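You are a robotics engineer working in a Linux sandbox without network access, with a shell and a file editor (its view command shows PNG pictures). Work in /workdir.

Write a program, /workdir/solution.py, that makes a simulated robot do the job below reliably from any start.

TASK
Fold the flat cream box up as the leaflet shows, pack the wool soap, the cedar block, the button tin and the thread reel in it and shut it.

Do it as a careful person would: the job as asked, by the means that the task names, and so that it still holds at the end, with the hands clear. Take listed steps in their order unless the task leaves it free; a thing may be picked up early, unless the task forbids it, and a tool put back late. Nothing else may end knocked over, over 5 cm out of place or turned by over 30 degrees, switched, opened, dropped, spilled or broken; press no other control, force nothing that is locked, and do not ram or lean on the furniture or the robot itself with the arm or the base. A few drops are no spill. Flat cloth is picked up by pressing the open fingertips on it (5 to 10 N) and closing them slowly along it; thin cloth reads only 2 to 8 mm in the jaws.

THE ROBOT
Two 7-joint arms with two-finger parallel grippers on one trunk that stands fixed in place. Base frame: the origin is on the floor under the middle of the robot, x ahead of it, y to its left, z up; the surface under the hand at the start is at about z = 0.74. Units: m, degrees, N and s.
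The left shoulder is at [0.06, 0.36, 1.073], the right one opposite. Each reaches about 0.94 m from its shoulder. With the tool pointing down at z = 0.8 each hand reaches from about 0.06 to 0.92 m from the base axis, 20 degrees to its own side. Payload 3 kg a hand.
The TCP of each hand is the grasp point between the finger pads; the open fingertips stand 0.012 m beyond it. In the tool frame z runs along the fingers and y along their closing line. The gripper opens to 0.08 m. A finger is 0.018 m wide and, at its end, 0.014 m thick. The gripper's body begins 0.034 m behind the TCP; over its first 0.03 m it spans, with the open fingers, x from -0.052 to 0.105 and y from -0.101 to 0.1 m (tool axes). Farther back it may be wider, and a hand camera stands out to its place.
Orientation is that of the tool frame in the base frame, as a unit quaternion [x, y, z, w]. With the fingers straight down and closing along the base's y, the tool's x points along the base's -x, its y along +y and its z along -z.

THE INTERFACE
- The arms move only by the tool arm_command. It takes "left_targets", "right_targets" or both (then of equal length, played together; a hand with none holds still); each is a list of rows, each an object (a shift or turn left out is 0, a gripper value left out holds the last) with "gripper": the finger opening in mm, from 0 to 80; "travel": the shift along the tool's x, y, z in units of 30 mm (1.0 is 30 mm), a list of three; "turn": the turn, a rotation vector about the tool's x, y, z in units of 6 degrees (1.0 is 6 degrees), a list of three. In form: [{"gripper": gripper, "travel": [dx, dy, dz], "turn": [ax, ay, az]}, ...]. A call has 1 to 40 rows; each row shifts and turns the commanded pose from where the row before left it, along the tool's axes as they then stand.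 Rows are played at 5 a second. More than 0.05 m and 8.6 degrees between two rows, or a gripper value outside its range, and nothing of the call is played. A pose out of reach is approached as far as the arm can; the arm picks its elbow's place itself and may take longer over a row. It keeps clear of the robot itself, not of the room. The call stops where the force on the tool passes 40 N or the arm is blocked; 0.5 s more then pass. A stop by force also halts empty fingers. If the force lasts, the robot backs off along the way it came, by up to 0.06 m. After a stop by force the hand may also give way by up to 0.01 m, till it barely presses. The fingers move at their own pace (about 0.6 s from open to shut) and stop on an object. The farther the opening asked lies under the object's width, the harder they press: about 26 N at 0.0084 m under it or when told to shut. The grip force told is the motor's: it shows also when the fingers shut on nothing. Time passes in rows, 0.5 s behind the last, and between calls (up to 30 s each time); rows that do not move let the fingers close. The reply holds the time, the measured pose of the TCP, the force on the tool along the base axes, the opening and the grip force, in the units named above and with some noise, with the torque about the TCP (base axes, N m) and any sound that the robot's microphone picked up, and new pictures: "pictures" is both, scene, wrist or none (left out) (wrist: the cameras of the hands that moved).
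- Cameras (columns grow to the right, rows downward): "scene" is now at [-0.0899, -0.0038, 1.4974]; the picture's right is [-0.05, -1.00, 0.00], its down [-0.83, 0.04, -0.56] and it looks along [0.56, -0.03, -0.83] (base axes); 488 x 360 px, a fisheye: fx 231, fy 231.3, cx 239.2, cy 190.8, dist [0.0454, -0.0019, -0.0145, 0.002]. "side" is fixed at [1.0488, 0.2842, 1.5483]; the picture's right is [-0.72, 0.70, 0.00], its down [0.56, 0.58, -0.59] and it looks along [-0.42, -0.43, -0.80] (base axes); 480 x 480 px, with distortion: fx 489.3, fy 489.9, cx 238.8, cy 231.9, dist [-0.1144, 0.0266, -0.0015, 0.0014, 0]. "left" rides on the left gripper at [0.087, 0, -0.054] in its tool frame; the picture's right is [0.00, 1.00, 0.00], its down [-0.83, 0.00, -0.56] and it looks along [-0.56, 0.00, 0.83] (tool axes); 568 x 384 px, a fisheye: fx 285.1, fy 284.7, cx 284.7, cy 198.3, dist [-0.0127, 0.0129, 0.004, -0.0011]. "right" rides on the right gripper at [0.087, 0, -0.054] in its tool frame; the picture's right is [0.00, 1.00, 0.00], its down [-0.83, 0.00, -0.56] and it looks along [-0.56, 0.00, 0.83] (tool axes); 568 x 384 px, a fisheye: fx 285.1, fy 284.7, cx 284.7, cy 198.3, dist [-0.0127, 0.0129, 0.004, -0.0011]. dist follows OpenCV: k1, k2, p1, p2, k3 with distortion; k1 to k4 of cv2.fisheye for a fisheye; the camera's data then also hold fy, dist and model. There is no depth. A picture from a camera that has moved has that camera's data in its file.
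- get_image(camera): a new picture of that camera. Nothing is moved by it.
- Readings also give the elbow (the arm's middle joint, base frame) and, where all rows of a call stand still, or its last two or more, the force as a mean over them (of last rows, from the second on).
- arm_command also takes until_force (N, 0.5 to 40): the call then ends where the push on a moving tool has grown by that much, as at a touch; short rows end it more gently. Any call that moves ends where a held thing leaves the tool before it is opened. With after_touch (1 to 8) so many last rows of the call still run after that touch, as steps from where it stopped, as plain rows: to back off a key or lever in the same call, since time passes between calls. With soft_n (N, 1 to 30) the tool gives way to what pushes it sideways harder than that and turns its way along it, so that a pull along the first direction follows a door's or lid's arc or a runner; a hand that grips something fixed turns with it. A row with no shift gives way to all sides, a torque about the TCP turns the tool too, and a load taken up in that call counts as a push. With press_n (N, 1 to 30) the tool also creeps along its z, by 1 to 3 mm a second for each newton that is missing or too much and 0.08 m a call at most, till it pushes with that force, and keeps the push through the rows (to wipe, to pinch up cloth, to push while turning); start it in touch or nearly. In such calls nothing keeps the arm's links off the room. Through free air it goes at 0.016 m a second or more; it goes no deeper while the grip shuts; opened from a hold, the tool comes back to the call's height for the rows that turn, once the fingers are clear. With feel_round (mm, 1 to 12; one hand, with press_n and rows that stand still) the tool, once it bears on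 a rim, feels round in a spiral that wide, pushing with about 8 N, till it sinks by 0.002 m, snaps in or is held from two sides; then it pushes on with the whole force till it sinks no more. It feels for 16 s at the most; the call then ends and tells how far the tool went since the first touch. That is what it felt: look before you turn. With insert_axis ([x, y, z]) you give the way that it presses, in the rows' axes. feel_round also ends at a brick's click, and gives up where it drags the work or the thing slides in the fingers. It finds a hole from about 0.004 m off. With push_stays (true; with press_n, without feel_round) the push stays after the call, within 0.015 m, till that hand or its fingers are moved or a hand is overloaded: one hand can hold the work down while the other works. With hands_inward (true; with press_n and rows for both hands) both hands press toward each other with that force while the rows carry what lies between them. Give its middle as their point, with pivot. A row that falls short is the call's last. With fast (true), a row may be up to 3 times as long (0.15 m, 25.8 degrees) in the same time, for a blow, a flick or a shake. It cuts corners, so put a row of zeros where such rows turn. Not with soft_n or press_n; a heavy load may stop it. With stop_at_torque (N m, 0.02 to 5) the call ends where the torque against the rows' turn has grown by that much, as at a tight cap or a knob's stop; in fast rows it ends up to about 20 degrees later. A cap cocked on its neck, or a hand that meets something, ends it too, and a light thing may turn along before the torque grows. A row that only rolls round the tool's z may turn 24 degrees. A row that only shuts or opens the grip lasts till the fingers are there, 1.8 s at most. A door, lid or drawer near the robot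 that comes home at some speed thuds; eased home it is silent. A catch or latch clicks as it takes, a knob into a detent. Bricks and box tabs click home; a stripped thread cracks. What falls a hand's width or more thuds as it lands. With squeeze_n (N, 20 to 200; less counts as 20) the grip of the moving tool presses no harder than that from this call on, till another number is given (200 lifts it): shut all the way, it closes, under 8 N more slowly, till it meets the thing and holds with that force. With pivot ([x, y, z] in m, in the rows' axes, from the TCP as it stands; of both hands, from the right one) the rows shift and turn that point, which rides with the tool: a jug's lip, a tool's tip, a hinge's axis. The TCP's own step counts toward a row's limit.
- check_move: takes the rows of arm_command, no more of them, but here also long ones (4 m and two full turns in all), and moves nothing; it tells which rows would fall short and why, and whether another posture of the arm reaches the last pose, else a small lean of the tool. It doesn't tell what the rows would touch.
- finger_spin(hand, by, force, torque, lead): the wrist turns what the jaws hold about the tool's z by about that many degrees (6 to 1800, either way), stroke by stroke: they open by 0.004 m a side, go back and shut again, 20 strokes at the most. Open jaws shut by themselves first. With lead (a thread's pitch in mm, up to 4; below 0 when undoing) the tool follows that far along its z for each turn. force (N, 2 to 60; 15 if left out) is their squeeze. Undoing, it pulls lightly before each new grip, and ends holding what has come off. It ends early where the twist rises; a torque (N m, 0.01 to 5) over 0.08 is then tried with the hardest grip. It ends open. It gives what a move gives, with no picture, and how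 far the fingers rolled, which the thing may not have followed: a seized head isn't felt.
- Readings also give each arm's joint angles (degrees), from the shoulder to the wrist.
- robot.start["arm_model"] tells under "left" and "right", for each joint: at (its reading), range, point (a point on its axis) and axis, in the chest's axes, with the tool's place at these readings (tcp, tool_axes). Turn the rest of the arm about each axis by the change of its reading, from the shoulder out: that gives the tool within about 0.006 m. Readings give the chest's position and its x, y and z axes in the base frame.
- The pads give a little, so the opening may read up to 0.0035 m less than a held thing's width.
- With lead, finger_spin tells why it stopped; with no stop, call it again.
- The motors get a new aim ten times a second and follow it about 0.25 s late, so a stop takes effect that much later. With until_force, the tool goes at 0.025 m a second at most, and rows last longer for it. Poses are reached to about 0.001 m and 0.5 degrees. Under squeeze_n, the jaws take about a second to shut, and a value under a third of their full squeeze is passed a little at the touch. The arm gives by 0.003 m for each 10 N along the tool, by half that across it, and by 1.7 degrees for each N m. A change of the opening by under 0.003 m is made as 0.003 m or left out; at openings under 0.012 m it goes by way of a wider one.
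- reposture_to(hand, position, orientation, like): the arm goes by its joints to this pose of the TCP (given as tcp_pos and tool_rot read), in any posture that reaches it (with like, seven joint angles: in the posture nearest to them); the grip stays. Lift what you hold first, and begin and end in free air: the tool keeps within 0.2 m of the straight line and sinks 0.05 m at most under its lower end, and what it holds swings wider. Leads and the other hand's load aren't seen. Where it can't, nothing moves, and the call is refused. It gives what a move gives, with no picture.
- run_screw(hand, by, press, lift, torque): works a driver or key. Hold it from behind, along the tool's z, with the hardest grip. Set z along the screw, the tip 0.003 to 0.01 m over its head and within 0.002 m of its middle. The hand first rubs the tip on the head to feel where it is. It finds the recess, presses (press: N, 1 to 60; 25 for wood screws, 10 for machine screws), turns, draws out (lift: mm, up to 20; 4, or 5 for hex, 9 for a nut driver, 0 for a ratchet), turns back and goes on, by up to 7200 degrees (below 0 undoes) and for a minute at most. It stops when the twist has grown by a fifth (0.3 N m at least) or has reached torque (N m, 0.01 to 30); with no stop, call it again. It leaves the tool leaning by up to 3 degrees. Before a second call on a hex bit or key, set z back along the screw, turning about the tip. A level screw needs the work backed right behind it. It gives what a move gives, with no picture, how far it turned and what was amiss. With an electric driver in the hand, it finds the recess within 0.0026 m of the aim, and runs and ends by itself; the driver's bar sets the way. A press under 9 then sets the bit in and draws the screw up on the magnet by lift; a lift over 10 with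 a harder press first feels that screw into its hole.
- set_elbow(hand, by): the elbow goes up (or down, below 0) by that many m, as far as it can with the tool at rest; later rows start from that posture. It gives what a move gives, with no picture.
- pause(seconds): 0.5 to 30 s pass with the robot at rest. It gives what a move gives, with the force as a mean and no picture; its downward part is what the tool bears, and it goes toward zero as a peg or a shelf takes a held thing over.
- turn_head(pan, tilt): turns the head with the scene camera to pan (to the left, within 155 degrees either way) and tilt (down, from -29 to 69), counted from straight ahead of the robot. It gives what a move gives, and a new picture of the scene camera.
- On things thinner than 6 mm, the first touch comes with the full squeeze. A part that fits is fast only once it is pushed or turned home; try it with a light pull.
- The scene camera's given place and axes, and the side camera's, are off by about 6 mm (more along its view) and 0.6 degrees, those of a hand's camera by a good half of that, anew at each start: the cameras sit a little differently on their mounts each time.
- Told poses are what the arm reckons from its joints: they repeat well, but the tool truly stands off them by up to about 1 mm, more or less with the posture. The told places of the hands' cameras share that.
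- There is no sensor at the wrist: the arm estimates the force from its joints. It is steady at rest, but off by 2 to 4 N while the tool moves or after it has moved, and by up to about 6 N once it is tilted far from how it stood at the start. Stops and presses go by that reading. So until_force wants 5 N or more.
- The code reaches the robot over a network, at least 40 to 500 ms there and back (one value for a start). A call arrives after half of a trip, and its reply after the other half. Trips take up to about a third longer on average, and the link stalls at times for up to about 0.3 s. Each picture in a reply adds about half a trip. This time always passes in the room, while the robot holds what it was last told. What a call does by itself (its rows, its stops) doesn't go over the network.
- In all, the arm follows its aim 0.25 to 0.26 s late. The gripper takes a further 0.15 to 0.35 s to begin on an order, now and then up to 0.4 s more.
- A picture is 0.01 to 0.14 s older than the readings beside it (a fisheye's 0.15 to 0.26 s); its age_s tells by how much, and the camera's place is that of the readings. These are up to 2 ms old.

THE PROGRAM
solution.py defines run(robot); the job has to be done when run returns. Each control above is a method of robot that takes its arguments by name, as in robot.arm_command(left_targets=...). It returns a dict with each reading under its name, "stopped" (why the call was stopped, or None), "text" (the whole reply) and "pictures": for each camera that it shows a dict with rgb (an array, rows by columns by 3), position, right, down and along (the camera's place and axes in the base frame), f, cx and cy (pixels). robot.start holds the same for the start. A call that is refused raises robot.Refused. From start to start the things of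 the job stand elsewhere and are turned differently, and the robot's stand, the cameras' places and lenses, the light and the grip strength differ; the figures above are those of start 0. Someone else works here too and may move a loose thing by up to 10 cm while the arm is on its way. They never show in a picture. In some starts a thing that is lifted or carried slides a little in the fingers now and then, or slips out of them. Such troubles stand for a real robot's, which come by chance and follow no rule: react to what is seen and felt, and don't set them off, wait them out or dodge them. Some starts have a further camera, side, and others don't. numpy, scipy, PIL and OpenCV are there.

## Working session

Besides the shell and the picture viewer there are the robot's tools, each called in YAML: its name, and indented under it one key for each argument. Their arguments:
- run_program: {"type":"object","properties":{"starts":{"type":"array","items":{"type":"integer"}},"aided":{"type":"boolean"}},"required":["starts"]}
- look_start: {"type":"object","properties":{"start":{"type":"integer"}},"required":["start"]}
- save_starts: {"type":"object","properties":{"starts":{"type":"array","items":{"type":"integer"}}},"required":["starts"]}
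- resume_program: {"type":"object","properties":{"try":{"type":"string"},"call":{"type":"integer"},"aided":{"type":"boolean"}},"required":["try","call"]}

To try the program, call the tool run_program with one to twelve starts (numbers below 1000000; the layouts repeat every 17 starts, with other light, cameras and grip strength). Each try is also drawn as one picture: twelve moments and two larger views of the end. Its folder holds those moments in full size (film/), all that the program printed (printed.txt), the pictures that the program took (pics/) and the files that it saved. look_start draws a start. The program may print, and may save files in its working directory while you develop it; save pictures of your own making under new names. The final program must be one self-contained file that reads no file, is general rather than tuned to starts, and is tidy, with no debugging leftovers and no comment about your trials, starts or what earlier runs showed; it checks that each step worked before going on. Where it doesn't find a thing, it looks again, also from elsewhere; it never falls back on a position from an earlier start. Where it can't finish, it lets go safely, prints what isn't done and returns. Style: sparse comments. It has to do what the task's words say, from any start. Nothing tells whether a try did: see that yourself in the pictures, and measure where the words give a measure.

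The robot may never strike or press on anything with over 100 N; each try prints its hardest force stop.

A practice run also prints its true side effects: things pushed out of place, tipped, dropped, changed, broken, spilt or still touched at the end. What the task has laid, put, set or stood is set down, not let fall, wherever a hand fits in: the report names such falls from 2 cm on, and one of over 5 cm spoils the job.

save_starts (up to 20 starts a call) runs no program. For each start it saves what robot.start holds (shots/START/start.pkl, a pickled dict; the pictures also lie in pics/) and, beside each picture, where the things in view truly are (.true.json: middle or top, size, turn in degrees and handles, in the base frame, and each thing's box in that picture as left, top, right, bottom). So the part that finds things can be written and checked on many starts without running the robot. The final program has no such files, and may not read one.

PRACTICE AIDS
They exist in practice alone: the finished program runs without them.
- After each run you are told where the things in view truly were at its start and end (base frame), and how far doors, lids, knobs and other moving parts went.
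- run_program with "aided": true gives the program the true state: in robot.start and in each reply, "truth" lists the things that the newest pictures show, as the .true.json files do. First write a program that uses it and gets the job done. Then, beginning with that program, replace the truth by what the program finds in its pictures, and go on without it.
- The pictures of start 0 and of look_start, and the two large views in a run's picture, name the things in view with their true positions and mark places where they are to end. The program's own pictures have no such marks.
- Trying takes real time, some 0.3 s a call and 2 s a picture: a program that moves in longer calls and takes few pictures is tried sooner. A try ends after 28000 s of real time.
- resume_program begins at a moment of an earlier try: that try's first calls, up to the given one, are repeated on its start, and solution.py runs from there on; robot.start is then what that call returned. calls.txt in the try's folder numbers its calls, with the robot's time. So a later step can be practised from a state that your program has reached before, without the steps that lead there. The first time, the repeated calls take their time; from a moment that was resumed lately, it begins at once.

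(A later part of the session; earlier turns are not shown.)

run_program:
  starts: [66,58,89,67,73,59]
  aided: true

```text
start 66: the program ran to its end; ended at 1890 s after 1140 calls; force stops 0; side effects: none; picture: runs/118_start66/film.png
truly, at the start (base frame, m): flat cream box middle [0.684, 0.075, 0.741], turned 160.0 degrees; wool soap middle [0.853, -0.043, 0.749], turned 25.0 degrees; flat cream box inside top [0.683, 0.074, 0.743], turned 160.0 degrees; cedar block middle [0.878, 0.155, 0.749], turned -126.0 degrees; button tin middle [0.482, 0.121, 0.749], turned -70.0 degrees; thread reel middle [0.478, -0.025, 0.75], turned 47.0 degrees; flat cream box lid flap middle [0.601, -0.154, 0.741], turned to 0.0 degrees (shut 90.0, open 0.0); flat cream box lid middle [0.627, -0.082, 0.741], turned to -0.0 degrees (shut 90.0, open 0.0); box leaflet middle [0.641, -0.35, 0.873], turned 168.0 degrees; flat cream box right lid wing middle [0.54, -0.053, 0.741], turned to 0.0 degrees (shut 90.0, open 0.0); flat cream box left lid wing middle [0.712, -0.115, 0.741], turned to 0.0 degrees (shut 90.0, open 0.0); flat cream box right front ear middle [0.619, 0.192, 0.741], turned to -0.0 degrees (shut 90.0, open 0.0); flat cream box right side middle [0.589, 0.11, 0.741], turned to 0.0 degrees (shut 90.0, open 0.0); flat cream box back wall middle [0.655, -0.006, 0.741], turned to -0.0 degrees (shut 90.0, open 0.0); flat cream box right back ear middle [0.56, 0.029, 0.741], turned to 0.0 degrees (shut 90.0, open 0.0); flat cream box left back ear middle [0.75, -0.039, 0.741], turned to 0.0 degrees (shut 90.0, open 0.0)
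truly, at the end (base frame, m): flat cream box middle [0.582, 0.173, 0.741], turned 179.0 degrees; wool soap middle [0.545, 0.181, 0.752], turned -1.0 degrees; flat cream box inside top [0.582, 0.171, 0.743], turned 179.0 degrees; cedar block middle [0.618, 0.183, 0.752], turned -1.0 degrees; button tin middle [0.613, 0.139, 0.752], turned -161.0 degrees; thread reel middle [0.759, -0.085, 0.75], turned 46.0 degrees; flat cream box lid flap middle [0.579, -0.018, 0.862], turned to 45.2 degrees (shut 90.0, open 0.0); flat cream box lid middle [0.579, 0.029, 0.807], turned to 2.4 degrees (shut 90.0, open 0.0); flat cream box left lid wing middle [0.655, 0.035, 0.819], turned to 97.7 degrees (shut 90.0, open 0.0); flat cream box right lid wing middle [0.504, 0.038, 0.819], turned to 95.8 degrees (shut 90.0, open 0.0); flat cream box wall top middle [0.583, 0.236, 0.781], turned to 81.9 degrees (shut 90.0, open 0.0); flat cream box inner wall middle [0.583, 0.232, 0.762], turned to 96.9 degrees (shut 90.0, open 0.0); flat cream box front wall middle [0.583, 0.239, 0.761], turned to 89.3 degrees (shut 90.0, open 0.0); flat cream box left front ear middle [0.641, 0.235, 0.762], turned to 89.5 degrees (shut 90.0, open 0.0); flat cream box right front ear middle [0.526, 0.237, 0.76], turned to 89.5 degrees (shut 90.0, open 0.0); flat cream box back wall middle [0.581, 0.091, 0.754], turned to 38.8 degrees (shut 90.0, open 0.0)
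truly, parts that move: flat cream box lid flap turns from 90 (shut) to 0 (open) degrees: 0 at the start, 0 to 97.1 on the way, 45.2 at the end; flat cream box lid turns from 90 (shut) to 0 (open) degrees: -0 at the start, -0 to 14.6 on the way, 2.4 at the end; flat cream box right lid wing turns from 90 (shut) to 0 (open) degrees: 0 at the start, 0 to 160.5 on the way, 95.8 at the end; flat cream box left lid wing turns from 90 (shut) to 0 (open) degrees: 0 at the start, 0 to 163.4 on the way, 97.7 at the end; flat cream box right front ear turns from 90 (shut) to 0 (open) degrees: -0 at the start, -54.8 to 157.7 on the way, 89.5 at the end; flat cream box right side turns from 90 (shut) to 0 (open) degrees: 0 at the start, 0 to 153.2 on the way, 91 at the end; flat cream box back wall turns from 90 (shut) to 0 (open) degrees: -0 at the start, -0.1 to 39.4 on the way, 38.8 at the end; flat cream box right back ear turns from 90 (shut) to 0 (open) degrees: 0 at the start, -54.7 to 154.1 on the way, 88.7 at the end

start 58: the program ran to its end; ended at 923 s after 527 calls; force stops 0; side effects: none; picture: runs/118_start58/film.png
truly, at the start (base frame, m): flat cream box middle [0.593, 0.107, 0.741], turned -180.0 degrees; wool soap middle [0.833, -0.011, 0.749], turned 116.0 degrees; flat cream box inside top [0.593, 0.105, 0.743], turned -180.0 degrees; cedar block middle [0.814, 0.106, 0.749], turned -40.0 degrees; button tin middle [0.41, 0.187, 0.749], turned -52.0 degrees; thread reel middle [0.399, -0.024, 0.75], turned 178.0 degrees; flat cream box inner wall middle [0.592, 0.239, 0.741], turned to -0.0 degrees (shut 90.0, open 0.0); flat cream box wall top middle [0.592, 0.216, 0.741], turned to -0.0 degrees (shut 90.0, open 0.0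); flat cream box front wall middle [0.592, 0.193, 0.741], turned to -0.0 degrees (shut 90.0, open 0.0); flat cream box right front ear middle [0.491, 0.194, 0.741], turned to 0.0 degrees (shut 90.0, open 0.0); flat cream box left front ear middle [0.693, 0.195, 0.741], turned to 0.0 degrees (shut 90.0, open 0.0); flat cream box right side middle [0.491, 0.106, 0.741], turned to 0.0 degrees (shut 90.0, open 0.0); flat cream box left side middle [0.694, 0.108, 0.741], turned to 0.0 degrees (shut 90.0, open 0.0); flat cream box lid flap middle [0.595, -0.137, 0.741], turned to 0.0 degrees (shut 90.0, open 0.0); flat cream box lid middle [0.594, -0.06, 0.741], turned to -0.0 degrees (shut 90.0, open 0.0); flat cream box right lid wing middle [0.503, -0.063, 0.741], turned to 0.0 degrees (shut 90.0, open 0.0)
truly, at the end (base frame, m): flat cream box middle [0.579, 0.118, 0.741], turned -179.0 degrees; wool soap middle [0.543, 0.125, 0.752], turned -179.0 degrees; flat cream box inside top [0.579, 0.116, 0.743], turned -179.0 degrees; cedar block middle [0.614, 0.129, 0.752], turned 2.0 degrees; button tin middle [0.611, 0.084, 0.752], turned -51.0 degrees; thread reel middle [0.547, 0.082, 0.753], turned 179.0 degrees; box leaflet middle [0.584, -0.37, 0.873], turned -174.0 degrees; flat cream box wall top middle [0.578, 0.181, 0.781], turned to 79.9 degrees (shut 90.0, open 0.0); flat cream box front wall middle [0.578, 0.184, 0.761], turned to 89.3 degrees (shut 90.0, open 0.0); flat cream box lid flap middle [0.578, 0.173, 0.767], turned to 86.5 degrees (shut 90.0, open 0.0); flat cream box left front ear middle [0.636, 0.182, 0.761], turned to 89.5 degrees (shut 90.0, open 0.0); flat cream box inner wall middle [0.578, 0.177, 0.763], turned to 98.9 degrees (shut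 90.0, open 0.0); flat cream box right front ear middle [0.521, 0.18, 0.76], turned to 89.5 degrees (shut 90.0, open 0.0); flat cream box lid middle [0.579, 0.11, 0.781], turned to 92.6 degrees (shut 90.0, open 0.0); flat cream box left lid wing middle [0.655, 0.114, 0.767], turned to 96.0 degrees (shut 90.0, open 0.0); flat cream box left side middle [0.661, 0.119, 0.761], turned to 88.8 degrees (shut 90.0, open 0.0)
truly, parts that move: flat cream box inner wall turns from 90 (shut) to 0 (open) degrees: -0 at the start, -0.8 to 108 on the way, 98.9 at the end; flat cream box wall top turns from 90 (shut) to 0 (open) degrees: -0 at the start, -0.2 to 98.8 on the way, 79.9 at the end; flat cream box front wall turns from 90 (shut) to 0 (open) degrees: -0 at the start, -0 to 90.8 on the way, 89.3 at the end; flat cream box right front ear turns from 90 (shut) to 0 (open) degrees: 0 at the start, -58.6 to 159.9 on the way, 89.5 at the end; flat cream box left front ear turns from 90 (shut) to 0 (open) degrees: 0 at the start, -34.9 to 157.5 on the way, 89.5 at the end; flat cream box right side turns from 90 (shut) to 0 (open) degrees: 0 at the start, 0 to 154.3 on the way, 91.6 at the end; flat cream box left side turns from 90 (shut) to 0 (open) degrees: 0 at the start, 0 to 148 on the way, 88.8 at the end; flat cream box lid flap turns from 90 (shut) to 0 (open) degrees: 0 at the start, 0 to 104.4 on the way, 86.5 at the end

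start 89: the program ran to its end; ended at 953 s after 579 calls; force stops 0; side effects: none; picture: runs/118_start89/film.png
truly, at the start (base frame, m): flat cream box middle [0.627, 0.084, 0.741], turned -8.0 degrees; wool soap middle [0.792, -0.119, 0.749], turned 122.0 degrees; flat cream box inside top [0.628, 0.086, 0.743], turned -8.0 degrees; cedar block middle [0.829, 0.187, 0.749], turned -78.0 degrees; button tin middle [0.454, 0.202, 0.749], turned -39.0 degrees; thread reel middle [0.449, 0.06, 0.75], turned -165.0 degrees; flat cream box inner wall middle [0.608, -0.046, 0.741], turned to 0.0 degrees (shut 90.0, open 0.0); flat cream box right front ear middle [0.714, -0.017, 0.741], turned to -0.0 degrees (shut 90.0, open 0.0); flat cream box lid flap middle [0.663, 0.325, 0.741], turned to -0.0 degrees (shut 90.0, open 0.0); flat cream box wall top middle [0.611, -0.024, 0.741], turned to 0.0 degrees (shut 90.0, open 0.0); flat cream box left lid wing middle [0.562, 0.265, 0.741], turned to 0.0 degrees (shut 90.0, open 0.0); box leaflet middle [0.708, -0.378, 0.873], turned 167.0 degrees; flat cream box front wall middle [0.615, -0.001, 0.741], turned to -0.0 degrees (shut 90.0, open 0.0); flat cream box lid middle [0.652, 0.249, 0.741], turned to -0.0 degrees (shut 90.0, open 0.0); flat cream box right side middle [0.727, 0.069, 0.741], turned to 0.0 degrees (shut 90.0, open 0.0); flat cream box left back ear middle [0.54, 0.183, 0.741], turned to 0.0 degrees (shut 90.0, open 0.0)
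truly, at the end (base frame, m): flat cream box middle [0.621, 0.03, 0.741], turned 0.0 degrees; wool soap middle [0.658, 0.022, 0.752], turned 180.0 degrees; flat cream box inside top [0.621, 0.032, 0.743], turned 0.0 degrees; cedar block middle [0.584, 0.019, 0.752], turned 179.0 degrees; button tin middle [0.59, 0.063, 0.752], turned -40.0 degrees; thread reel middle [0.653, 0.067, 0.753], turned -105.0 degrees; box leaflet middle [0.708, -0.378, 0.873], turned 167.0 degrees; flat cream box back wall middle [0.621, 0.098, 0.761], turned to 86.8 degrees (shut 90.0, open 0.0); flat cream box left back ear middle [0.561, 0.094, 0.761], turned to 89.3 degrees (shut 90.0, open 0.0); flat cream box right back ear middle [0.68, 0.094, 0.761], turned to 89.3 degrees (shut 90.0, open 0.0); flat cream box lid middle [0.621, 0.038, 0.78], turned to 93.4 degrees (shut 90.0, open 0.0)
truly, parts that move: flat cream box inner wall turns from 90 (shut) to 0 (open) degrees: 0 at the start, -0.2 to 107 on the way, 98.4 at the end; flat cream box right front ear turns from 90 (shut) to 0 (open) degrees: -0 at the start, -27.9 to 158.9 on the way, 89.5 at the end; flat cream box lid flap turns from 90 (shut) to 0 (open) degrees: -0 at the start, -0.6 to 105.7 on the way, 85.9 at the end; flat cream box wall top turns from 90 (shut) to 0 (open) degrees: 0 at the start, -0.6 to 98.6 on the way, 80.4 at the end; flat cream box left lid wing turns from 90 (shut) to 0 (open) degrees: 0 at the start, 0 to 161.2 on the way, 95.4 at the end; flat cream box front wall turns from 90 (shut) to 0 (open) degrees: -0 at the start, -0 to 90.8 on the way, 89.3 at the end; flat cream box lid turns from 90 (shut) to 0 (open) degrees: -0 at the start, -0 to 93.4 on the way, 93.4 at the end; flat cream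 box right side turns from 90 (shut) to 0 (open) degrees: 0 at the start, 0 to 146.4 on the way, 88.3 at the end

start 67: the program ran to its end; ended at 1099 s after 526 calls; force stops 1, the hardest at 40 N; side effects: none; picture: runs/118_start67/film.png
truly, at the start (base frame, m): flat cream box middle [0.567, 0.008, 0.741], turned -179.0 degrees; wool soap middle [0.74, 0.134, 0.749], turned 75.0 degrees; flat cream box inside top [0.567, 0.006, 0.743], turned -179.0 degrees; cedar block middle [0.742, -0.042, 0.749], turned -28.0 degrees; button tin middle [0.409, 0.18, 0.749], turned 114.0 degrees; thread reel middle [0.373, -0.077, 0.75], turned -69.0 degrees; box leaflet middle [0.586, -0.394, 0.873], turned 169.0 degrees; flat cream box inner wall middle [0.564, 0.139, 0.741], turned to 0.0 degrees (shut 90.0, open 0.0); flat cream box wall top middle [0.565, 0.117, 0.741], turned to -0.0 degrees (shut 90.0, open 0.0); flat cream box front wall middle [0.565, 0.094, 0.741], turned to -0.0 degrees (shut 90.0, open 0.0); flat cream box lid flap middle [0.573, -0.236, 0.741], turned to 0.0 degrees (shut 90.0, open 0.0); flat cream box left front ear middle [0.666, 0.097, 0.741], turned to -0.0 degrees (shut 90.0, open 0.0); flat cream box lid middle [0.571, -0.159, 0.741], turned to -0.0 degrees (shut 90.0, open 0.0); flat cream box right front ear middle [0.464, 0.093, 0.741], turned to -0.0 degrees (shut 90.0, open 0.0); flat cream box right lid wing middle [0.48, -0.164, 0.741], turned to 0.0 degrees (shut 90.0, open 0.0); flat cream box left lid wing middle [0.662, -0.16, 0.741], turned to 0.0 degrees (shut 90.0, open 0.0)
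truly, at the end (base frame, m): flat cream box middle [0.581, 0.117, 0.741], turned -178.0 degrees; wool soap middle [0.543, 0.124, 0.752], turned 3.0 degrees; flat cream box inside top [0.581, 0.116, 0.743], turned -178.0 degrees; cedar block middle [0.616, 0.13, 0.752], turned 2.0 degrees; button tin middle [0.613, 0.084, 0.752], turned 116.0 degrees; thread reel middle [0.549, 0.082, 0.753], turned -65.0 degrees; box leaflet middle [0.561, -0.445, 0.873], turned -178.0 degrees; flat cream box wall top middle [0.578, 0.181, 0.781], turned to 80.5 degrees (shut 90.0, open 0.0); flat cream box lid flap middle [0.579, 0.173, 0.767], turned to 86.6 degrees (shut 90.0, open 0.0); flat cream box front wall middle [0.578, 0.184, 0.761], turned to 89.3 degrees (shut 90.0, open 0.0); flat cream box left front ear middle [0.636, 0.183, 0.761], turned to 89.5 degrees (shut 90.0, open 0.0); flat cream box inner wall middle [0.578, 0.177, 0.762], turned to 98.3 degrees (shut 90.0, open 0.0); flat cream box right front ear middle [0.521, 0.179, 0.761], turned to 89.5 degrees (shut 90.0, open 0.0); flat cream box lid middle [0.581, 0.11, 0.781], turned to 92.5 degrees (shut 90.0, open 0.0); flat cream box left lid wing middle [0.657, 0.116, 0.767], turned to 95.0 degrees (shut 90.0, open 0.0); flat cream box left side middle [0.663, 0.121, 0.761], turned to 88.8 degrees (shut 90.0, open 0.0)
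truly, parts that move: flat cream box inner wall turns from 90 (shut) to 0 (open) degrees: 0 at the start, 0 to 108.2 on the way, 98.3 at the end; flat cream box wall top turns from 90 (shut) to 0 (open) degrees: -0 at the start, -0 to 98.6 on the way, 80.5 at the end; flat cream box front wall turns from 90 (shut) to 0 (open) degrees: -0 at the start, -0 to 90.8 on the way, 89.3 at the end; flat cream box lid flap turns from 90 (shut) to 0 (open) degrees: 0 at the start, 0 to 101.6 on the way, 86.6 at the end; flat cream box left front ear turns from 90 (shut) to 0 (open) degrees: -0 at the start, -30.2 to 157.1 on the way, 89.5 at the end; flat cream box lid turns from 90 (shut) to 0 (open) degrees: -0 at the start, -0.1 to 92.5 on the way, 92.5 at the end; flat cream box right front ear turns from 90 (shut) to 0 (open) degrees: -0 at the start, -45.9 to 158.7 on the way, 89.5 at the end; flat cream box right lid wing turns from 90 (shut) to 0 (open) degrees: 0 at the start, 0 to 159.5 on the way, 94.3 at the end

start 73: the program ran to its end; ended at 955 s after 577 calls; force stops 0; side effects: none; picture: runs/118_start73/film.png
truly, at the start (base frame, m): flat cream box middle [0.611, 0.008, 0.741], turned 154.0 degrees; wool soap middle [0.883, 0.084, 0.749], turned 78.0 degrees; flat cream box inside top [0.61, 0.006, 0.743], turned 154.0 degrees; cedar block middle [0.776, -0.058, 0.749], turned 86.0 degrees; button tin middle [0.377, -0.031, 0.749], turned -28.0 degrees; thread reel middle [0.403, 0.071, 0.75], turned -82.0 degrees; flat cream box lid flap middle [0.504, -0.211, 0.741], turned to 0.0 degrees (shut 90.0, open 0.0); flat cream box lid middle [0.537, -0.143, 0.741], turned to -0.0 degrees (shut 90.0, open 0.0); flat cream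 box right lid wing middle [0.454, -0.105, 0.741], turned to 0.0 degrees (shut 90.0, open 0.0); flat cream box left lid wing middle [0.618, -0.185, 0.741], turned to 0.0 degrees (shut 90.0, open 0.0); flat cream box back wall middle [0.573, -0.07, 0.741], turned to -0.0 degrees (shut 90.0, open 0.0); flat cream box right front ear middle [0.558, 0.131, 0.741], turned to -0.0 degrees (shut 90.0, open 0.0); flat cream box right back ear middle [0.483, -0.025, 0.741], turned to 0.0 degrees (shut 90.0, open 0.0); flat cream box left back ear middle [0.664, -0.113, 0.741], turned to 0.0 degrees (shut 90.0, open 0.0); flat cream box right side middle [0.52, 0.052, 0.741], turned to 0.0 degrees (shut 90.0, open 0.0); box leaflet middle [0.647, -0.451, 0.873], turned -179.0 degrees
truly, at the end (base frame, m): flat cream box middle [0.583, 0.053, 0.741], turned 178.0 degrees; wool soap middle [0.545, 0.061, 0.752], turned 178.0 degrees; flat cream box inside top [0.583, 0.051, 0.743], turned 178.0 degrees; cedar block middle [0.62, 0.063, 0.752], turned 178.0 degrees; button tin middle [0.612, 0.019, 0.752], turned -29.0 degrees; thread reel middle [0.549, 0.018, 0.753], turned -83.0 degrees; box leaflet middle [0.647, -0.451, 0.873], turned -179.0 degrees; flat cream box wall top middle [0.585, 0.117, 0.781], turned to 82.2 degrees (shut 90.0, open 0.0); flat cream box front wall middle [0.586, 0.12, 0.761], turned to 89.3 degrees (shut 90.0, open 0.0); flat cream box lid flap middle [0.585, 0.108, 0.768], turned to 86.7 degrees (shut 90.0, open 0.0); flat cream box inner wall middle [0.585, 0.113, 0.762], turned to 96.6 degrees (shut 90.0, open 0.0); flat cream box left front ear middle [0.643, 0.114, 0.761], turned to 89.5 degrees (shut 90.0, open 0.0); flat cream box right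 front ear middle [0.529, 0.118, 0.761], turned to 89.5 degrees (shut 90.0, open 0.0); flat cream box lid middle [0.583, 0.046, 0.782], turned to 92.3 degrees (shut 90.0, open 0.0)
truly, parts that move: flat cream box lid flap turns from 90 (shut) to 0 (open) degrees: 0 at the start, 0 to 107.2 on the way, 86.7 at the end; flat cream box lid turns from 90 (shut) to 0 (open) degrees: -0 at the start, -0 to 92.3 on the way, 92.3 at the end; flat cream box right lid wing turns from 90 (shut) to 0 (open) degrees: 0 at the start, 0 to 156 on the way, 92.1 at the end; flat cream box left lid wing turns from 90 (shut) to 0 (open) degrees: 0 at the start, 0 to 159.8 on the way, 94.3 at the end; flat cream box back wall turns from 90 (shut) to 0 (open) degrees: -0 at the start, -0.1 to 90.6 on the way, 86.6 at the end; flat cream box right front ear turns from 90 (shut) to 0 (open) degrees: -0 at the start, -54.8 to 158.6 on the way, 89.5 at the end; flat cream box right back ear turns from 90 (shut) to 0 (open) degrees: 0 at the start, -54.8 to 154.3 on the way, 89.3 at the end; flat cream box left back ear turns from 90 (shut) to 0 (open) degrees: 0 at the start, -27 to 155.3 on the way, 89.2 at the end

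start 59: the program ran to its end; ended at 920 s after 523 calls; force stops 0; side effects: none; picture: runs/118_start59/film.png
truly, at the start (base frame, m): flat cream box middle [0.553, 0.043, 0.741], turned -178.0 degrees; wool soap middle [0.828, -0.059, 0.749], turned -1.0 degrees; flat cream box inside top [0.553, 0.041, 0.743], turned -178.0 degrees; cedar block middle [0.793, -0.144, 0.749], turned 5.0 degrees; button tin middle [0.335, 0.14, 0.749], turned 158.0 degrees; thread reel middle [0.363, -0.063, 0.75], turned -16.0 degrees; flat cream box inner wall middle [0.547, 0.175, 0.741], turned to 0.0 degrees (shut 90.0, open 0.0); flat cream box wall top middle [0.548, 0.152, 0.741], turned to -0.0 degrees (shut 90.0, open 0.0); box leaflet middle [0.549, -0.414, 0.873], turned -173.0 degrees; flat cream box front wall middle [0.549, 0.129, 0.741], turned to -0.0 degrees (shut 90.0, open 0.0); flat cream box right lid wing middle [0.468, -0.13, 0.741], turned to 0.0 degrees (shut 90.0, open 0.0); flat cream box left front ear middle [0.65, 0.134, 0.741], turned to -0.0 degrees (shut 90.0, open 0.0); flat cream box lid flap middle [0.563, -0.201, 0.741], turned to 0.0 degrees (shut 90.0, open 0.0); flat cream box lid middle [0.56, -0.124, 0.741], turned to 0.0 degrees (shut 90.0, open 0.0); flat cream box right front ear middle [0.448, 0.126, 0.741], turned to -0.0 degrees (shut 90.0, open 0.0); flat cream box right back ear middle [0.455, -0.047, 0.741], turned to 0.0 degrees (shut 90.0, open 0.0)
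truly, at the end (base frame, m): flat cream box middle [0.571, 0.065, 0.741], turned -180.0 degrees; wool soap middle [0.532, 0.073, 0.752], turned 0.0 degrees; flat cream box inside top [0.571, 0.063, 0.743], turned -180.0 degrees; cedar block middle [0.606, 0.075, 0.752], turned 1.0 degrees; button tin middle [0.602, 0.033, 0.752], turned 158.0 degrees; thread reel middle [0.538, 0.032, 0.753], turned -16.0 degrees; box leaflet middle [0.549, -0.414, 0.873], turned -173.0 degrees; flat cream box wall top middle [0.57, 0.128, 0.781], turned to 80.9 degrees (shut 90.0, open 0.0); flat cream box front wall middle [0.57, 0.132, 0.761], turned to 89.3 degrees (shut 90.0, open 0.0); flat cream box left front ear middle [0.628, 0.129, 0.761], turned to 89.5 degrees (shut 90.0, open 0.0); flat cream box inner wall middle [0.57, 0.125, 0.762], turned to 98.0 degrees (shut 90.0, open 0.0); flat cream box lid flap middle [0.57, 0.12, 0.765], turned to 85.8 degrees (shut 90.0, open 0.0); flat cream box right front ear middle [0.513, 0.128, 0.761], turned to 89.5 degrees (shut 90.0, open 0.0); flat cream box lid middle [0.571, 0.058, 0.78], turned to 93.5 degrees (shut 90.0, open 0.0); flat cream box left lid wing middle [0.646, 0.06, 0.766], turned to 96.8 degrees (shut 90.0, open 0.0); flat cream box left side middle [0.652, 0.065, 0.761], turned to 89.0 degrees (shut 90.0, open 0.0)
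truly, parts that move: flat cream box inner wall turns from 90 (shut) to 0 (open) degrees: 0 at the start, -0.4 to 108.4 on the way, 98 at the end; flat cream box wall top turns from 90 (shut) to 0 (open) degrees: -0 at the start, -0 to 98.6 on the way, 80.9 at the end; flat cream box front wall turns from 90 (shut) to 0 (open) degrees: -0 at the start, -0 to 90.8 on the way, 89.3 at the end; flat cream box right lid wing turns from 90 (shut) to 0 (open) degrees: 0 at the start, 0 to 159.9 on the way, 94.4 at the end; flat cream box left front ear turns from 90 (shut) to 0 (open) degrees: -0 at the start, -27.9 to 157.5 on the way, 89.5 at the end; flat cream box lid flap turns from 90 (shut) to 0 (open) degrees: 0 at the start, 0 to 98.2 on the way, 85.8 at the end; flat cream box lid turns from 90 (shut) to 0 (open) degrees: 0 at the start, -0.1 to 93.5 on the way, 93.5 at the end; flat cream box right front ear turns from 90 (shut) to 0 (open) degrees: -0 at the start, -50.9 to 159 on the way, 89.5 at the end
```

```bash
cd /workdir/new; ./sm 6; ./el 6
```

```text
03:51:53
=== 118_start58
  survey 40 near 336 left 240 foot -269 | 
  arrange 97  | 54 tin l90/0/11 412,187 off 0,0 e 0,0,0,0; 71 reel r270/0/11 399,-24 off -1,-1 e -1,0,0,0
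  fold_sides 144  | 122 Rside=90; 144 Lside=87
  fold_ears 192  | 166 Rside=82 Rbe=90 Lside=81 Lbe=90; 192 Rside=92 Rfe=92 Lside=87 Lfe=90
  fold_front 254  | 216 front=14; NOTE 243 click, click; 254 front=89 rim=84(80) inner=84(99)
  fold_wings 317  | 277 Rwing=11; 295 Rwing=95; 317 Lwing=97
  fold_flap 343  | 343 flap=51
  raise_back_wall 377  | NOTE 364 right: row 1 (row 1: the arm would meet the other arm; short by 0.012 m and 3.0 degrees)
  pack 491  | 395 soap l195/-29/31 834,-11 off -3,0 e 0,0,1,0; 418 soap l180/0/49 741,188 off 0,1 e 0,1,0,0; 440 block l0/10/50 813,106 off 2,0 e 2,-0,1,0; 463 tin l90/0/49 380,188 off -0,-2 e -0,-2,0,0; 484 reel l90/0/49 383,-25 off 0,-1 e 0,-2,0,0
  shut 524  | 524 back=88 lid=92 flap=43(86)
   ALL DONE
=== 118_start59
  survey 40 near 288 left 88 foot -308 | 
  arrange 54  | 
  fold_sides 102  | 80 Rside=90; 102 Lside=87
  fold_ears 148  | 123 Rside=82 Rbe=90 Lside=81 Lbe=88; 148 Rside=91 Rfe=91 Lside=88 Lfe=90
  fold_front 208  | 172 front=10; NOTE 197 click, click; 208 front=89 rim=97(81) inner=71(98)
  fold_wings 259  | 236 Rwing=95; 259 Lwing=99
  fold_flap 285  | 285 flap=49
  raise_back_wall 319  | NOTE 306 right: row 1 (row 1: the arm would meet the other arm; short by 0.011 m and 2.0 degrees)
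  pack 486  | wool soap: nothing in the fingers; INSPECT 346 wool soap [-182.  165.] -4 None e[-1. -2.] z9 tilt 0; 346 soap r180/19/30 824,-62 off 17,-143 e -1,-2,2,0; 367 soap r345/-10/11 753,-99 off -1,0 e 0,-2,1,0; 389 soap l180/0/49 735,44 off -4,11 e -1,11,0,0; 413 block r0/-10/11 790,-144 off 0,0 e 1,-1,-1,0; 436 block l0/0/49 736,44 off 0,-1 e 0,-0,1,0; 458 tin l90/0/49 335,139 off 0,2 e -1,0,0,0; 465 back=39 ag0.59; 479 reel l90/0/49 360,-65 off -1,3 e -1,0,0,0
  shut 520  | 520 back=93(87) lid=88(94) flap=42(86)
   ALL DONE
=== 118_start66
  survey 40 near 380 left 244 foot -237 | 
  arrange 117  | 54 tin l90/0/29 481,121 off 0,1 e 0,0,0,0; 71 reel r270/0/11 476,-26 off -1,-1 e 0,0,0,0; 90 ag0.07 ERR[-46.7, 5.7]; 90 ag0.07 ERR[-47.8, 6.6]; 90 ag0.08 ERR[-43.8, 2.8]; 99 ag0.18 ERR[-23.3, 1.4]; 99 ag0.17 ERR[-23.4, 2.7]; 99 ag0.18 ERR[-22.4, -3.9]
  fold_sides 165  | 142 Rside=90; 165 Lside=87
  fold_ears 212  | 186 Rside=83 Rbe=90 Lside=81 Lbe=90; 212 Rside=91 Rfe=91 Lside=87 Lfe=90
  fold_front 279  | 236 front=13; H259; NOTE 259 click, click; 279 front=89 rim=90(82) inner=78(97)
  fold_wings 329  | 307 Rwing=95; 329 Lwing=98
  fold_flap 356  | 356 flap=51
  raise_back_wall 391  | NOTE 378 right: row 1 (row 1: the arm would meet the other arm; short by 0.012 m and 3.0 degrees)
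   INSPECT 417 wool soap [-272.  210.] 25 None e[-2.  1.] z9 tilt 0; 417 soap r0/-29/52 849,-43 off 103,-162 e -2,0,-1,0; INSPECT 449 wool soap [-273.  210.] 25 None e[-1.  1.] z9 tilt 0; 449 soap r0/-29/52 851,-42 off 104,-162 e -1,1,-1,0; INSPECT 481 wool soap [-273.  211.] 25 None e[-1.  0.] z9 tilt 0; 481 soap r0/-29/52 852,-42 off 104,-163 e -1,0,-1,0; 504 soap r0/-29/52 852,-43 off 2,0 e 0,0,0,0; 528 soap l180/0/49 750,120 off 2,0 e 3,-0,1,0; 552 block l270/-29/13 874,155 off 1,0 e 0,-1,0,0; 576 block l0/0/49 749,200 off 3,-1 e 3,-1,1,0; 599 tin l180/0/49 436,-83 off 0,-2 e -1,-3,0,0; INSPECT 628 thread reel [-181.  252.] 1 None e[1. 3.] z10 tilt 0; 628 reel l0/-19/51 759,-85 off 211,-219 e 1,3,0,0; INSPECT 661 thread reel [-180.  251.] 1 None e[0. 3.] z10 tilt 0; 661 reel l330/-19/51 760,-82 off 210,-218 e 0,3,0,0; INSPECT 696 thread reel [-181.  251.] 1 None e[1. 3.] z10 tilt 0; 696 reel l330/-19/51 759,-82 off 210,-219 e 1,3,0,0; INSPECT 729 thread reel [-180.  251.] 1 None e[0. 4.] z10 tilt 0; 729 reel l330/-19/51 760,-82 off 210,-218 e 0,4,0,0; INSPECT 764 thread reel [-180.  251.] 1 None e[-0.  3.] z10 tilt 0; 764 reel l330/-19/51 759,-82 off 210,-218 e -0,3,0,0; INSPECT 791 thread reel [-180.  251.] 1 None e[0. 3.] z10 tilt 0; 791 reel l0/-19/51 758,-82 off 210,-218 e 0,3,0,0; INSPECT 824 thread reel [-181.  251.] 1 None e[1. 3.] z10 tilt 0; 1098 reel l330/-19/51 758,-81 off 211,-218 e 1,3,0,0; INSPECT 1133 thread reel [-180.  251.] 1 None e[0. 3.] z10 tilt 0; 1133 reel l330/-19/51 760,-82 off 210,-218 e 0,3,0,0; <run_path>.Failed: the thread reel is not in the box ['drive', 'pack']
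=== 118_start67
  survey 40 near 288 left 244 foot -295 | 
  arrange 113  | 53 soap l0/0/10 738,134 off 0,-1 e 0,0,0,0; 70 block r180/-10/12 741,-42 off -1,-1 e 0,-1,0,0; 87 tin l90/0/10 409,177 off 0,1 e 0,0,0,0
  fold_sides 161  | 138 Rside=88; 161 Lside=87
  fold_ears 208  | 182 Rside=81 Rbe=91 Lside=80 Lbe=90; 208 Rside=89 Rfe=92 Lside=88 Lfe=91
  fold_front 270  | 233 front=14; NOTE 259 click, click; 270 front=89 rim=88(80) inner=80(98)
  fold_wings 335  | STOP 288 stopped in row 10 (right hand):  40 N ; 296 Rwing=12; 313 Rwing=94; 335 Lwing=97
  fold_flap 361  | 361 flap=52
  raise_back_wall 400  | NOTE 382 right: row 1 (row 1: the arm would meet the other arm; short by 0.012 m and 3.0 degrees)
  pack 490  | 416 soap l0/0/49 772,131 off -0,1 e 1,1,0,0; 439 block l180/-19/51 771,-45 off -1,1 e -1,0,0,0; 461 tin l90/0/49 380,177 off -0,-2 e 0,-1,0,0; 483 reel l90/0/49 371,-78 off 0,0 e 0,-1,0,0
  shut 523  | 523 back=88 lid=92 flap=43(87)
   ALL DONE
=== 118_start73
  survey 40 near 332 left 192 foot -351 | 
  arrange 114  | thread reel: nothing in the fingers; INSPECT 63 thread reel [173. -11.] 26 None e[-2. -2.] z10 tilt 0; 63 reel l90/0/11 403,69 off 76,25 e -2,-2,0,0; 79 reel r270/0/11 460,93 off 1,0 e 1,0,0,0; 96 ag0.16 ERR[-21.7, 7.1]; 96 ag0.14 ERR[-22.3, 10.4]; 96 ag0.10 ERR[-18.9, 1.9]
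  fold_sides 162  | 139 Rside=90; 162 Lside=86
  fold_ears 208  | 183 Rside=81 Rbe=89 Lside=81 Lbe=89; 208 Rside=91 Rfe=92 Lside=86 Lfe=89
  fold_front 277  | 234 front=12; H255; H256; NOTE 257 click, click; 277 front=90 rim=91(82) inner=74(97)
  fold_wings 346  | 301 Rwing=6; 324 Rwing=92; 346 Lwing=95
  fold_flap 372  | 372 flap=51
  raise_back_wall 406  | 
  pack 541  | 423 soap l270/-38/13 881,85 off 0,-1 e 0,-1,1,0; 445 soap l0/0/49 748,115 off -1,0 e 0,0,1,0; 468 block l270/-19/12 775,-57 off 0,0 e 0,0,0,0; 491 block l0/0/49 748,116 off 1,0 e 0,-1,2,0; 513 tin l90/0/49 378,-32 off 0,-1 e 1,-2,0,0; 534 reel l90/0/49 385,92 off 0,-2 e 1,-3,0,0
  shut 574  | 574 back=88 lid=92 flap=42(87)
   ALL DONE
=== 118_start89
  survey 40 near 380 left 244 foot -246 | 
  arrange 112  | 53 soap r180/-10/11 790,-116 off 1,0 e 0,0,0,0; 70 tin l90/0/28 453,203 off 0,1 e 0,0,0,0; 85 reel l90/0/10 448,62 off 1,-1 e 1,0,0,0
  fold_sides 159  | 137 Rside=87; 159 Lside=87
  fold_ears 206  | 181 Rside=81 Rbe=90 Lside=81 Lbe=89; 206 Rside=87 Rfe=91 Lside=87 Lfe=90
  fold_front 289  | 230 front=5; 252 front=13; H273; H275; NOTE 278 click, click; 289 front=91 rim=47(80) inner=97
  fold_wings 350  | 315 Rwing=97; 333 Lwing=9; 350 Lwing=96
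  fold_flap 377  | 377 flap=50
  raise_back_wall 411  | NOTE 398 left: row 1 (row 1: the arm would meet the other arm; short by 0.003 m and 1.0 degrees)
  pack 542  | 426 soap r180/-10/50 809,-132 off 1,1 e 0,1,0,0; 449 block l270/-19/12 826,188 off 0,0 e 1,0,1,0; 477 block r180/10/50 784,-40 off 1,0 e 2,0,1,0; 500 tin r270/0/49 424,-123 off 1,0 e 0,1,0,0; INSPECT 535 thread reel [34. 34.] 0 None e[ 3. -0.] z13 tilt 0; 535 reel r210/0/49 425,59 off 2,-0 e 3,-0,0,0
  shut 576  | 576 back=91(87) lid=89(93) flap=47(86) ag0.55; 576 back=91(87) lid=89(93) flap=47(86) ag0.55; 576 back=64(87) lid=36(93) flap=47(86) ag0.22 ERR[1.5, 11.1]; 576 back=44(87) lid=0(93) flap=47(86) ag0.08 ERR[-116.4, -74.1]; 576 back=94(87) lid=32(93) flap=47(86) ag0.12 ERR[-333.5, -127.6]
   ALL DONE
118_start59 8 ('288', '88', '-308') 182.3 push_over<action@229:202 ease_off<attempt@230:202 fly<look@231:202
118_start58 7 ('336', '240', '-269') 180.4 come_down<push_over@282:61 fly<look@313:72 push_over<action@309:76
118_start73 5 ('332', '192', '-351') 154.1 fly<look@296:103 bring_over<action@550:104 ease_off<attempt@295:105
118_start89 4 ('380', '244', '-246') 351.6 come_down<hold@544:-10 come_down<pin@116:61 fly<carry@57:64
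118_start67 16 ('288', '244', '-295') 181.3 raise_back<<lambda>@384:-27 fly<look@389:-19 ease_off<attempt@387:-18
118_start66 15 ('380', '244', '-237') 160.3 fly<look@302:63 fly<carry@43:74 carry<carry@45:74
```

```bash
cd /workdir/runs; f(){ sed 's/lag\[[^]]*\]//g'; }; echo 66; awk '$1>=394 && $1<=408 || $1>=606 && $1<=620' 118_start66/trace.txt|f|cut -c1-150; echo 67; awk '$1>=336 && $1<=394' 118_start67/trace.txt|f|cut -c1-150; echo 89; awk '$1>=536 && $1<=548' 118_start89/trace.txt|f|cut -c1-150
```

```text
66
394 731 fly<carry L[-16.6 -179.5 348.4]  F[0 1 0] g80 R[-120.6 184.8 180 ]  F[1 1 -3] g80 o0.4 l347 e-285
395 733 fly<carry L[-16.5 -179.6 348.2]  F[1 1 0] g80 R[-180.5 207.2 179.4]  F[0 3 -2] g80 o0.3 l347 e-310
396 734 fly<carry L[-16.4 -179.5 348.4]  F[1 1 0] g80 R[-239.3 227.5 180.7]  F[2 2 -2] g80 o0.3 l347 e-346
397 736 fly<carry L[-16.6 -179.5 348.3]  F[1 1 1] g80 R[-239.7 228.5 80 ]  F[2 4 -2] g80 o0.3 l347 e-334
399 738 carry<carry R[-257.4 220 48.5]  F[2 3 -2] g58 o0.4 l347 e-312
400 741 carry<carry R[-273.3 211.7 35.9]  F[1 3 -2] g58 o0.0 l347 e-298
401 743 carry<carry R[-242.4 227.2 79.1]  F[3 3 -2] g58 o0.2 l347 e-324
402 745 fly<look L[-16.5 -179.4 348.4]  F[1 1 0] g80 R[-242.5 227.6 180.3]  F[1 2 -2] g58 o0.2 l347 e-337
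403 747 fly<look L[-5 -99.7 241.3]  F[1 1 -2] g80 R[-178.5 204.9 182.8]  F[2 3 -1] g80 o0.2 l361 e-302
404 748 fly<look L[-0.1 -60.3 188.4]  F[1 1 -1] g80 R[-113.5 181.7 183.3]  F[0 2 -2] g80 o0.5 l373 e-278
405 750 fly<look L[-0.1 -60.4 188.5]  F[1 1 -1] g80 R[-64.6 164.4 185.2]  F[0 2 -4] g80 o0.5 l373 e-269
406 751 fly<look L[-0.1 -60.4 188.5]  F[1 1 -1] g80 R[-16.2 145.4 188.1]  F[1 0 -2] g80 o0.2 l373 e-265
407 752 fly<look L[-0.1 -60.4 188.5]  F[1 1 -1] g80 R[-0.6 139.4 187.9]  F[0 0 -2] g80 o0.2 l373 e-264
606 1077 reposture_to left [0.2021, 0.3898, 1.366] [-39.3, 14.9, 53.7, 128.2, -17.4, 44.2, -64.8]
609 1081 fly<carry L[-52.8 42.4 182.9]  F[2 1 -0] g80 R[-9 276.3 244.2]  F[1 1 -0] g80 o0.3 l379 e-326
610 1084 fly<carry L[-105 148.8 180.5]  F[3 -1 -0] g80 R[-18.3 415.3 303.4]  F[-1 2 -2] g80 o0.2 l332 e-343
611 1086 fly<carry L[-157 253.7 176.6]  F[2 1 -1] g80 R[-24.5 520.6 347.7]  F[0 2 -1] g80 o0.2 l260 e-355
612 1088 fly<carry L[-157.4 254.1 83.5]  F[2 -1 -1] g80 R[-24.5 520.8 347.7]  F[0 3 -2] g80 o0.2 l253 e-355
614 1090 fly<look L[-157.4 255.4 177.3]  F[2 -1 -1] g80 R[-24.5 520.7 347.8]  F[0 3 -2] g80 o0.2 l259 e-355
615 1093 fly<look L[-104.5 150.1 180.5]  F[3 -1 -1] g80 R[-15.5 383.8 289.4]  F[-1 2 0] g80 o0.3 l332 e-340
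616 1095 fly<look L[-52 46.4 184 ]  F[2 0 -1] g80 R[-7.2 246 231.1]  F[0 2 -1] g80 o0.3 l379 e-317
617 1097 fly<look L[-13.1 -32.3 186.2]  F[2 2 -2] g80 R[-0.2 141.6 186.9]  F[0 2 -0] g80 o0.3 l390 e-280
618 1099 fly<look L[0.1 -59 186.9]  F[2 1 -1] g80 R[-0.4 140.6 187 ]  F[0 1 -1] g80 o0.3 l388 e-280
67
336 707 come_down<pin L[-14.5 115.7 115.8]  F[-1 0 -2] g50 o0.2 l334 e-338
337 709 come_down<pin L[-14 155.5 61 ]  F[-1 0 -1] g50 o0.2 l303 e-338
338 712 come_down<pin L[-14 155.1 14.5]  F[-1 -1 -0] g50 o0.3 l294 e-338
339 714 pin<action L[-13.9 155.6 5.8]  F[3 -8 22] g50 o0.5 l292 e-338
340 716 come_down<feel_edge l F[3 -8 22] R[14.9 282.7 153.6]  F[2 0 1] g70 o0.3 l292 e-339
341 718 come_down<feel_edge l F[3 -8 22] R[31.4 316.5 134.1]  F[1 0 0] g70 o0.2 l292 e-338
342 720 come_down<feel_edge l F[3 -8 22] R[47.4 350.3 114 ]  F[0 0 -0] g70 o0.3 l292 e-335
343 722 come_down<feel_edge l F[4 -9 22] R[47 310.6 58.5]  F[1 0 -0] g70 o0.3 l292 e-308
344 725 come_down<feel_edge l F[3 -8 22] R[46.4 311.3 13.8]  F[1 1 1] g70 o0.2 l292 e-289
345 726 feel_edge<lift l F[3 -8 22] R[46.9 311.1 4.6]  F[1 0 1] g70 o0.3 l292 e-284
346 728 feel_edge<lift l F[3 -8 22] R[47.4 307.4 4.6]  F[4 7 4] g69 o0.3 l292 e-283
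347 729 feel_edge<lift l F[3 -8 22] R[47.6 307.1 4.8]  F[2 10 2] g69 o0.6 l292 e-282
348 732 lift<action l F[3 -8 22] R[47.3 299.9 18.8]  F[1 9 1] g69 o0.5 l292 e-312
349 733 lift<action l F[3 -9 22] R[46.2 313.5 16.6]  F[1 0 -2] g70 o0.2 l292 e-304
350 736 push_over<action l F[3 -8 22] R[46.2 306.6 3.7]  F[0 4 1] g70 o0.3 l292 e-294
351 740 push_over<action l F[3 -8 22] R[45.7 275.4 27.3]  F[1 5 2] g70 o0.2 l292 e-296
353 745 push_over<action l F[3 -8 22] R[45.5 301.5 56.8]  F[2 -1 -1] g70 o0.2 l292 e-320
354 747 ease_off<attempt L[-14.1 155.4 9.9]  F[0 -2 -2] g50 R[45.4 301.7 61.9]  F[1 0 -1] g70 o0.2 l294 e-322
355 749 fly<look L[-14.3 154.9 138.8]  F[0 0 -2] g50 R[45.4 302 139 ]  F[0 0 -1] g70 o0.2 l316 e-334
356 751 fly<look L[-0.4 49.6 173.4]  F[-1 1 -2] g80 R[29.5 284.2 150.9]  F[2 0 -1] g80 o0.4 l317 e-338
357 753 fly<look L[-0.3 49.7 173.4]  F[-1 1 -2] g80 R[14.8 267.7 162.6]  F[2 1 1] g80 o0.4 l317 e-342
358 754 fly<look L[-0.2 49.7 173.3]  F[-1 0 -1] g80 R[3.4 254.8 171 ]  F[2 0 -1] g80 o0.4 l317 e-344
359 756 fly<look L[-0.3 49.6 173.4]  F[0 0 -1] g80 R[-0.2 250.6 173.7]  F[3 1 0] g80 o0.4 l317 e-345
362 760 fly<look L[-0.3 -60.7 172.5]  F[-2 -1 -2] g80 R[0.1 139.1 172.8]  F[1 0 0] g80 o0.4 l344 e-309
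363 761 fly<look L[0 -59.7 172.3]  F[-2 -2 -1] g80 R[0.1 139.4 172.8]  F[1 0 0] g80 o0.4 l343 e-309
366 765 come_down<hold L[0.5 -79.6 164.3]  F[-2 0 -0] g70 o0.7 l368 e-309
367 766 come_down<hold L[0.4 -99.5 157.8]  F[-1 1 -2] g70 o0.4 l406 e-309
368 768 come_down<hold L[-0.1 -60.3 102.5]  F[0 -1 -2] g70 o0.3 l416 e-309
369 771 come_down<hold L[0 -60.1 55.7]  F[0 -1 1] g70 o0.3 l428 e-309
370 773 hold<raise_back L[0.6 -59.4 47.9]  F[0 0 17] g70 o0.3 l429 e-309
371 775 come_down<raise_back l F[0 0 17] R[1.4 187.2 160 ]  F[3 -1 1] g44 o0.4 l430 e-324
372 776 come_down<raise_back l F[0 -1 18] R[0.6 234.1 147 ]  F[2 -1 1] g44 o0.3 l429 e-340
373 778 come_down<raise_back l F[0 0 17] R[0.7 280.4 134.4]  F[2 0 0] g44 o0.5 l430 e-351
374 780 come_down<raise_back l F[0 -1 17] R[1.1 239.5 78.2]  F[1 -1 0] g44 o0.2 l429 e-335
375 783 come_down<raise_back l F[0 -1 17] R[-0.5 241.7 31.8]  F[3 -1 1] g44 o0.3 l429 e-333
376 785 raise_back<<lambda> l F[-1 -1 17] R[-0.4 232.6 16.2]  F[1 0 1] g2 o0.2 l429 e-327
377 790 raise_back<<lambda> l F[-1 0 15] R[-0.5 119 167.4]  F[1 2 1] g2 o0.4 l430 e-226
378 791 raise_back<<lambda> l F[-1 0 17] R[-1.1 108 171.1]  F[2 3 1] g2 o0.4 l430 e-216
379 793 raise_back<<lambda> l F[-1 1 16] R[-0.9 96 173.7]  F[3 3 2] g2 o0.4 l430 e-204
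380 794 raise_back<<lambda> l F[0 -1 16] R[-0.9 83.4 175.2]  F[2 2 1] g2 o0.4 l430 e-191
381 798 raise_back<<lambda> l F[0 1 17] R[-2 72.7 176.5]  F[-3 1 2] g2 o0.2 l430 e-265
382 799 raise_back<<lambda> l F[0 0 16] R[-1.9 72.9 176.4]  F[-3 1 2] g2 o0.0 l430 e-265
384 811 raise_back<<lambda> l F[0 -1 16] R[0.7 169.3 141.2]  F[-1 3 6] g2 o0.5 l429 e-458
385 814 raise_back<<lambda> l F[0 0 16] R[0.8 169.6 141.3]  F[1 0 0] g50 o0.6 l429 e-458
386 816 raise_back<<lambda> l F[0 0 16] R[1.8 163.5 195 ]  F[1 0 0] g50 o0.5 l429 e-449
387 817 ease_off<attempt L[0.5 -59.4 51.3]  F[0 -1 -2] g70 R[2.7 162.2 199 ]  F[1 1 1] g50 o0.5 l429 e-449
388 819 fly<look L[0.8 -59.3 140.1]  F[-1 -1 -3] g70 R[2.9 162.4 198.6]  F[1 1 1] g50 o0.5 l406 e-449
389 820 fly<look L[0.1 -60.1 166 ]  F[-1 0 -1] g80 R[2.2 154.5 190.3]  F[1 2 1] g80 o0.6 l347 e-450
390 822 set_elbow right [0.3552, -0.442, 1.187] [-31.2, 67.8, 85.8, 104.4, -71.1, 83.9, 39.0]
391 824 fly<look L[0.3 -60.6 173.3]  F[0 0 -2] g80 R[1.6 146.8 181.6]  F[2 1 0] g80 o0.6 l339 e-444
392 826 set_elbow right [0.345, -0.4279, 1.218] [-29.6, 59.9, 79.0, 105.2, -63.7, 74.5, 6.9]
393 827 fly<look L[0.4 -60.5 173.2]  F[0 0 -2] g80 R[1.2 140.8 174.5]  F[3 -1 0] g80 o0.5 l339 e-430
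394 829 set_elbow right [0.3259, -0.4, 1.2581] [-25.1, 49.1, 69.0, 106.0, -52.1, 64.2, -20.7]
89
536 872 ease_off<attempt L[-30.7 198.8 341.3]  F[0 0 -0] g80 R[-30.7 -262.8 341.7]  F[0 0 -1] g80 o0.2 l340 e-338
537 874 fly<look L[-12.9 163.4 246.6]  F[-2 1 -0] g80 R[-17.5 -176.6 273.6]  F[0 0 -1] g80 o0.2 l337 e-338
538 875 fly<look L[0.3 139.7 182.4]  F[0 1 0] g80 R[-3.9 -89.5 205 ]  F[0 -1 -1] g80 o0.3 l331 e-319
539 876 fly<look L[0.3 140.2 182.4]  F[0 1 -0] g80 R[-0.5 -60.4 182.9]  F[-1 0 -0] g80 o0.3 l331 e-307
540 878 reposture_to left [0.2408, 0.358, 1.3451] [-14.4, 20.6, 34.4, 116.7, -15.7, 47.5, -61.1]
543 880 come_down<hold R[-0.2 -79.4 169.3]  F[1 0 0] g70 o0.4 l358 e-358
544 881 come_down<hold R[0.5 -100.2 157.6]  F[-2 0 0] g70 o0.2 l358 e-441
545 883 set_elbow right [0.2638, -0.328, 1.326] [0.3, 25.2, 22.1, 116.7, 51.7, 36.8, -112.2]
546 884 come_down<hold R[0.2 -60.5 102.2]  F[-1 -1 3] g70 o0.1 l358 e-312
547 887 come_down<hold R[0.4 -60.4 56.1]  F[-1 -2 2] g70 o0.1 l358 e-311
548 888 hold<bring_over R[-0.6 -59 47.9]  F[-2 -2 16] g70 o0.4 l358 e-311
```

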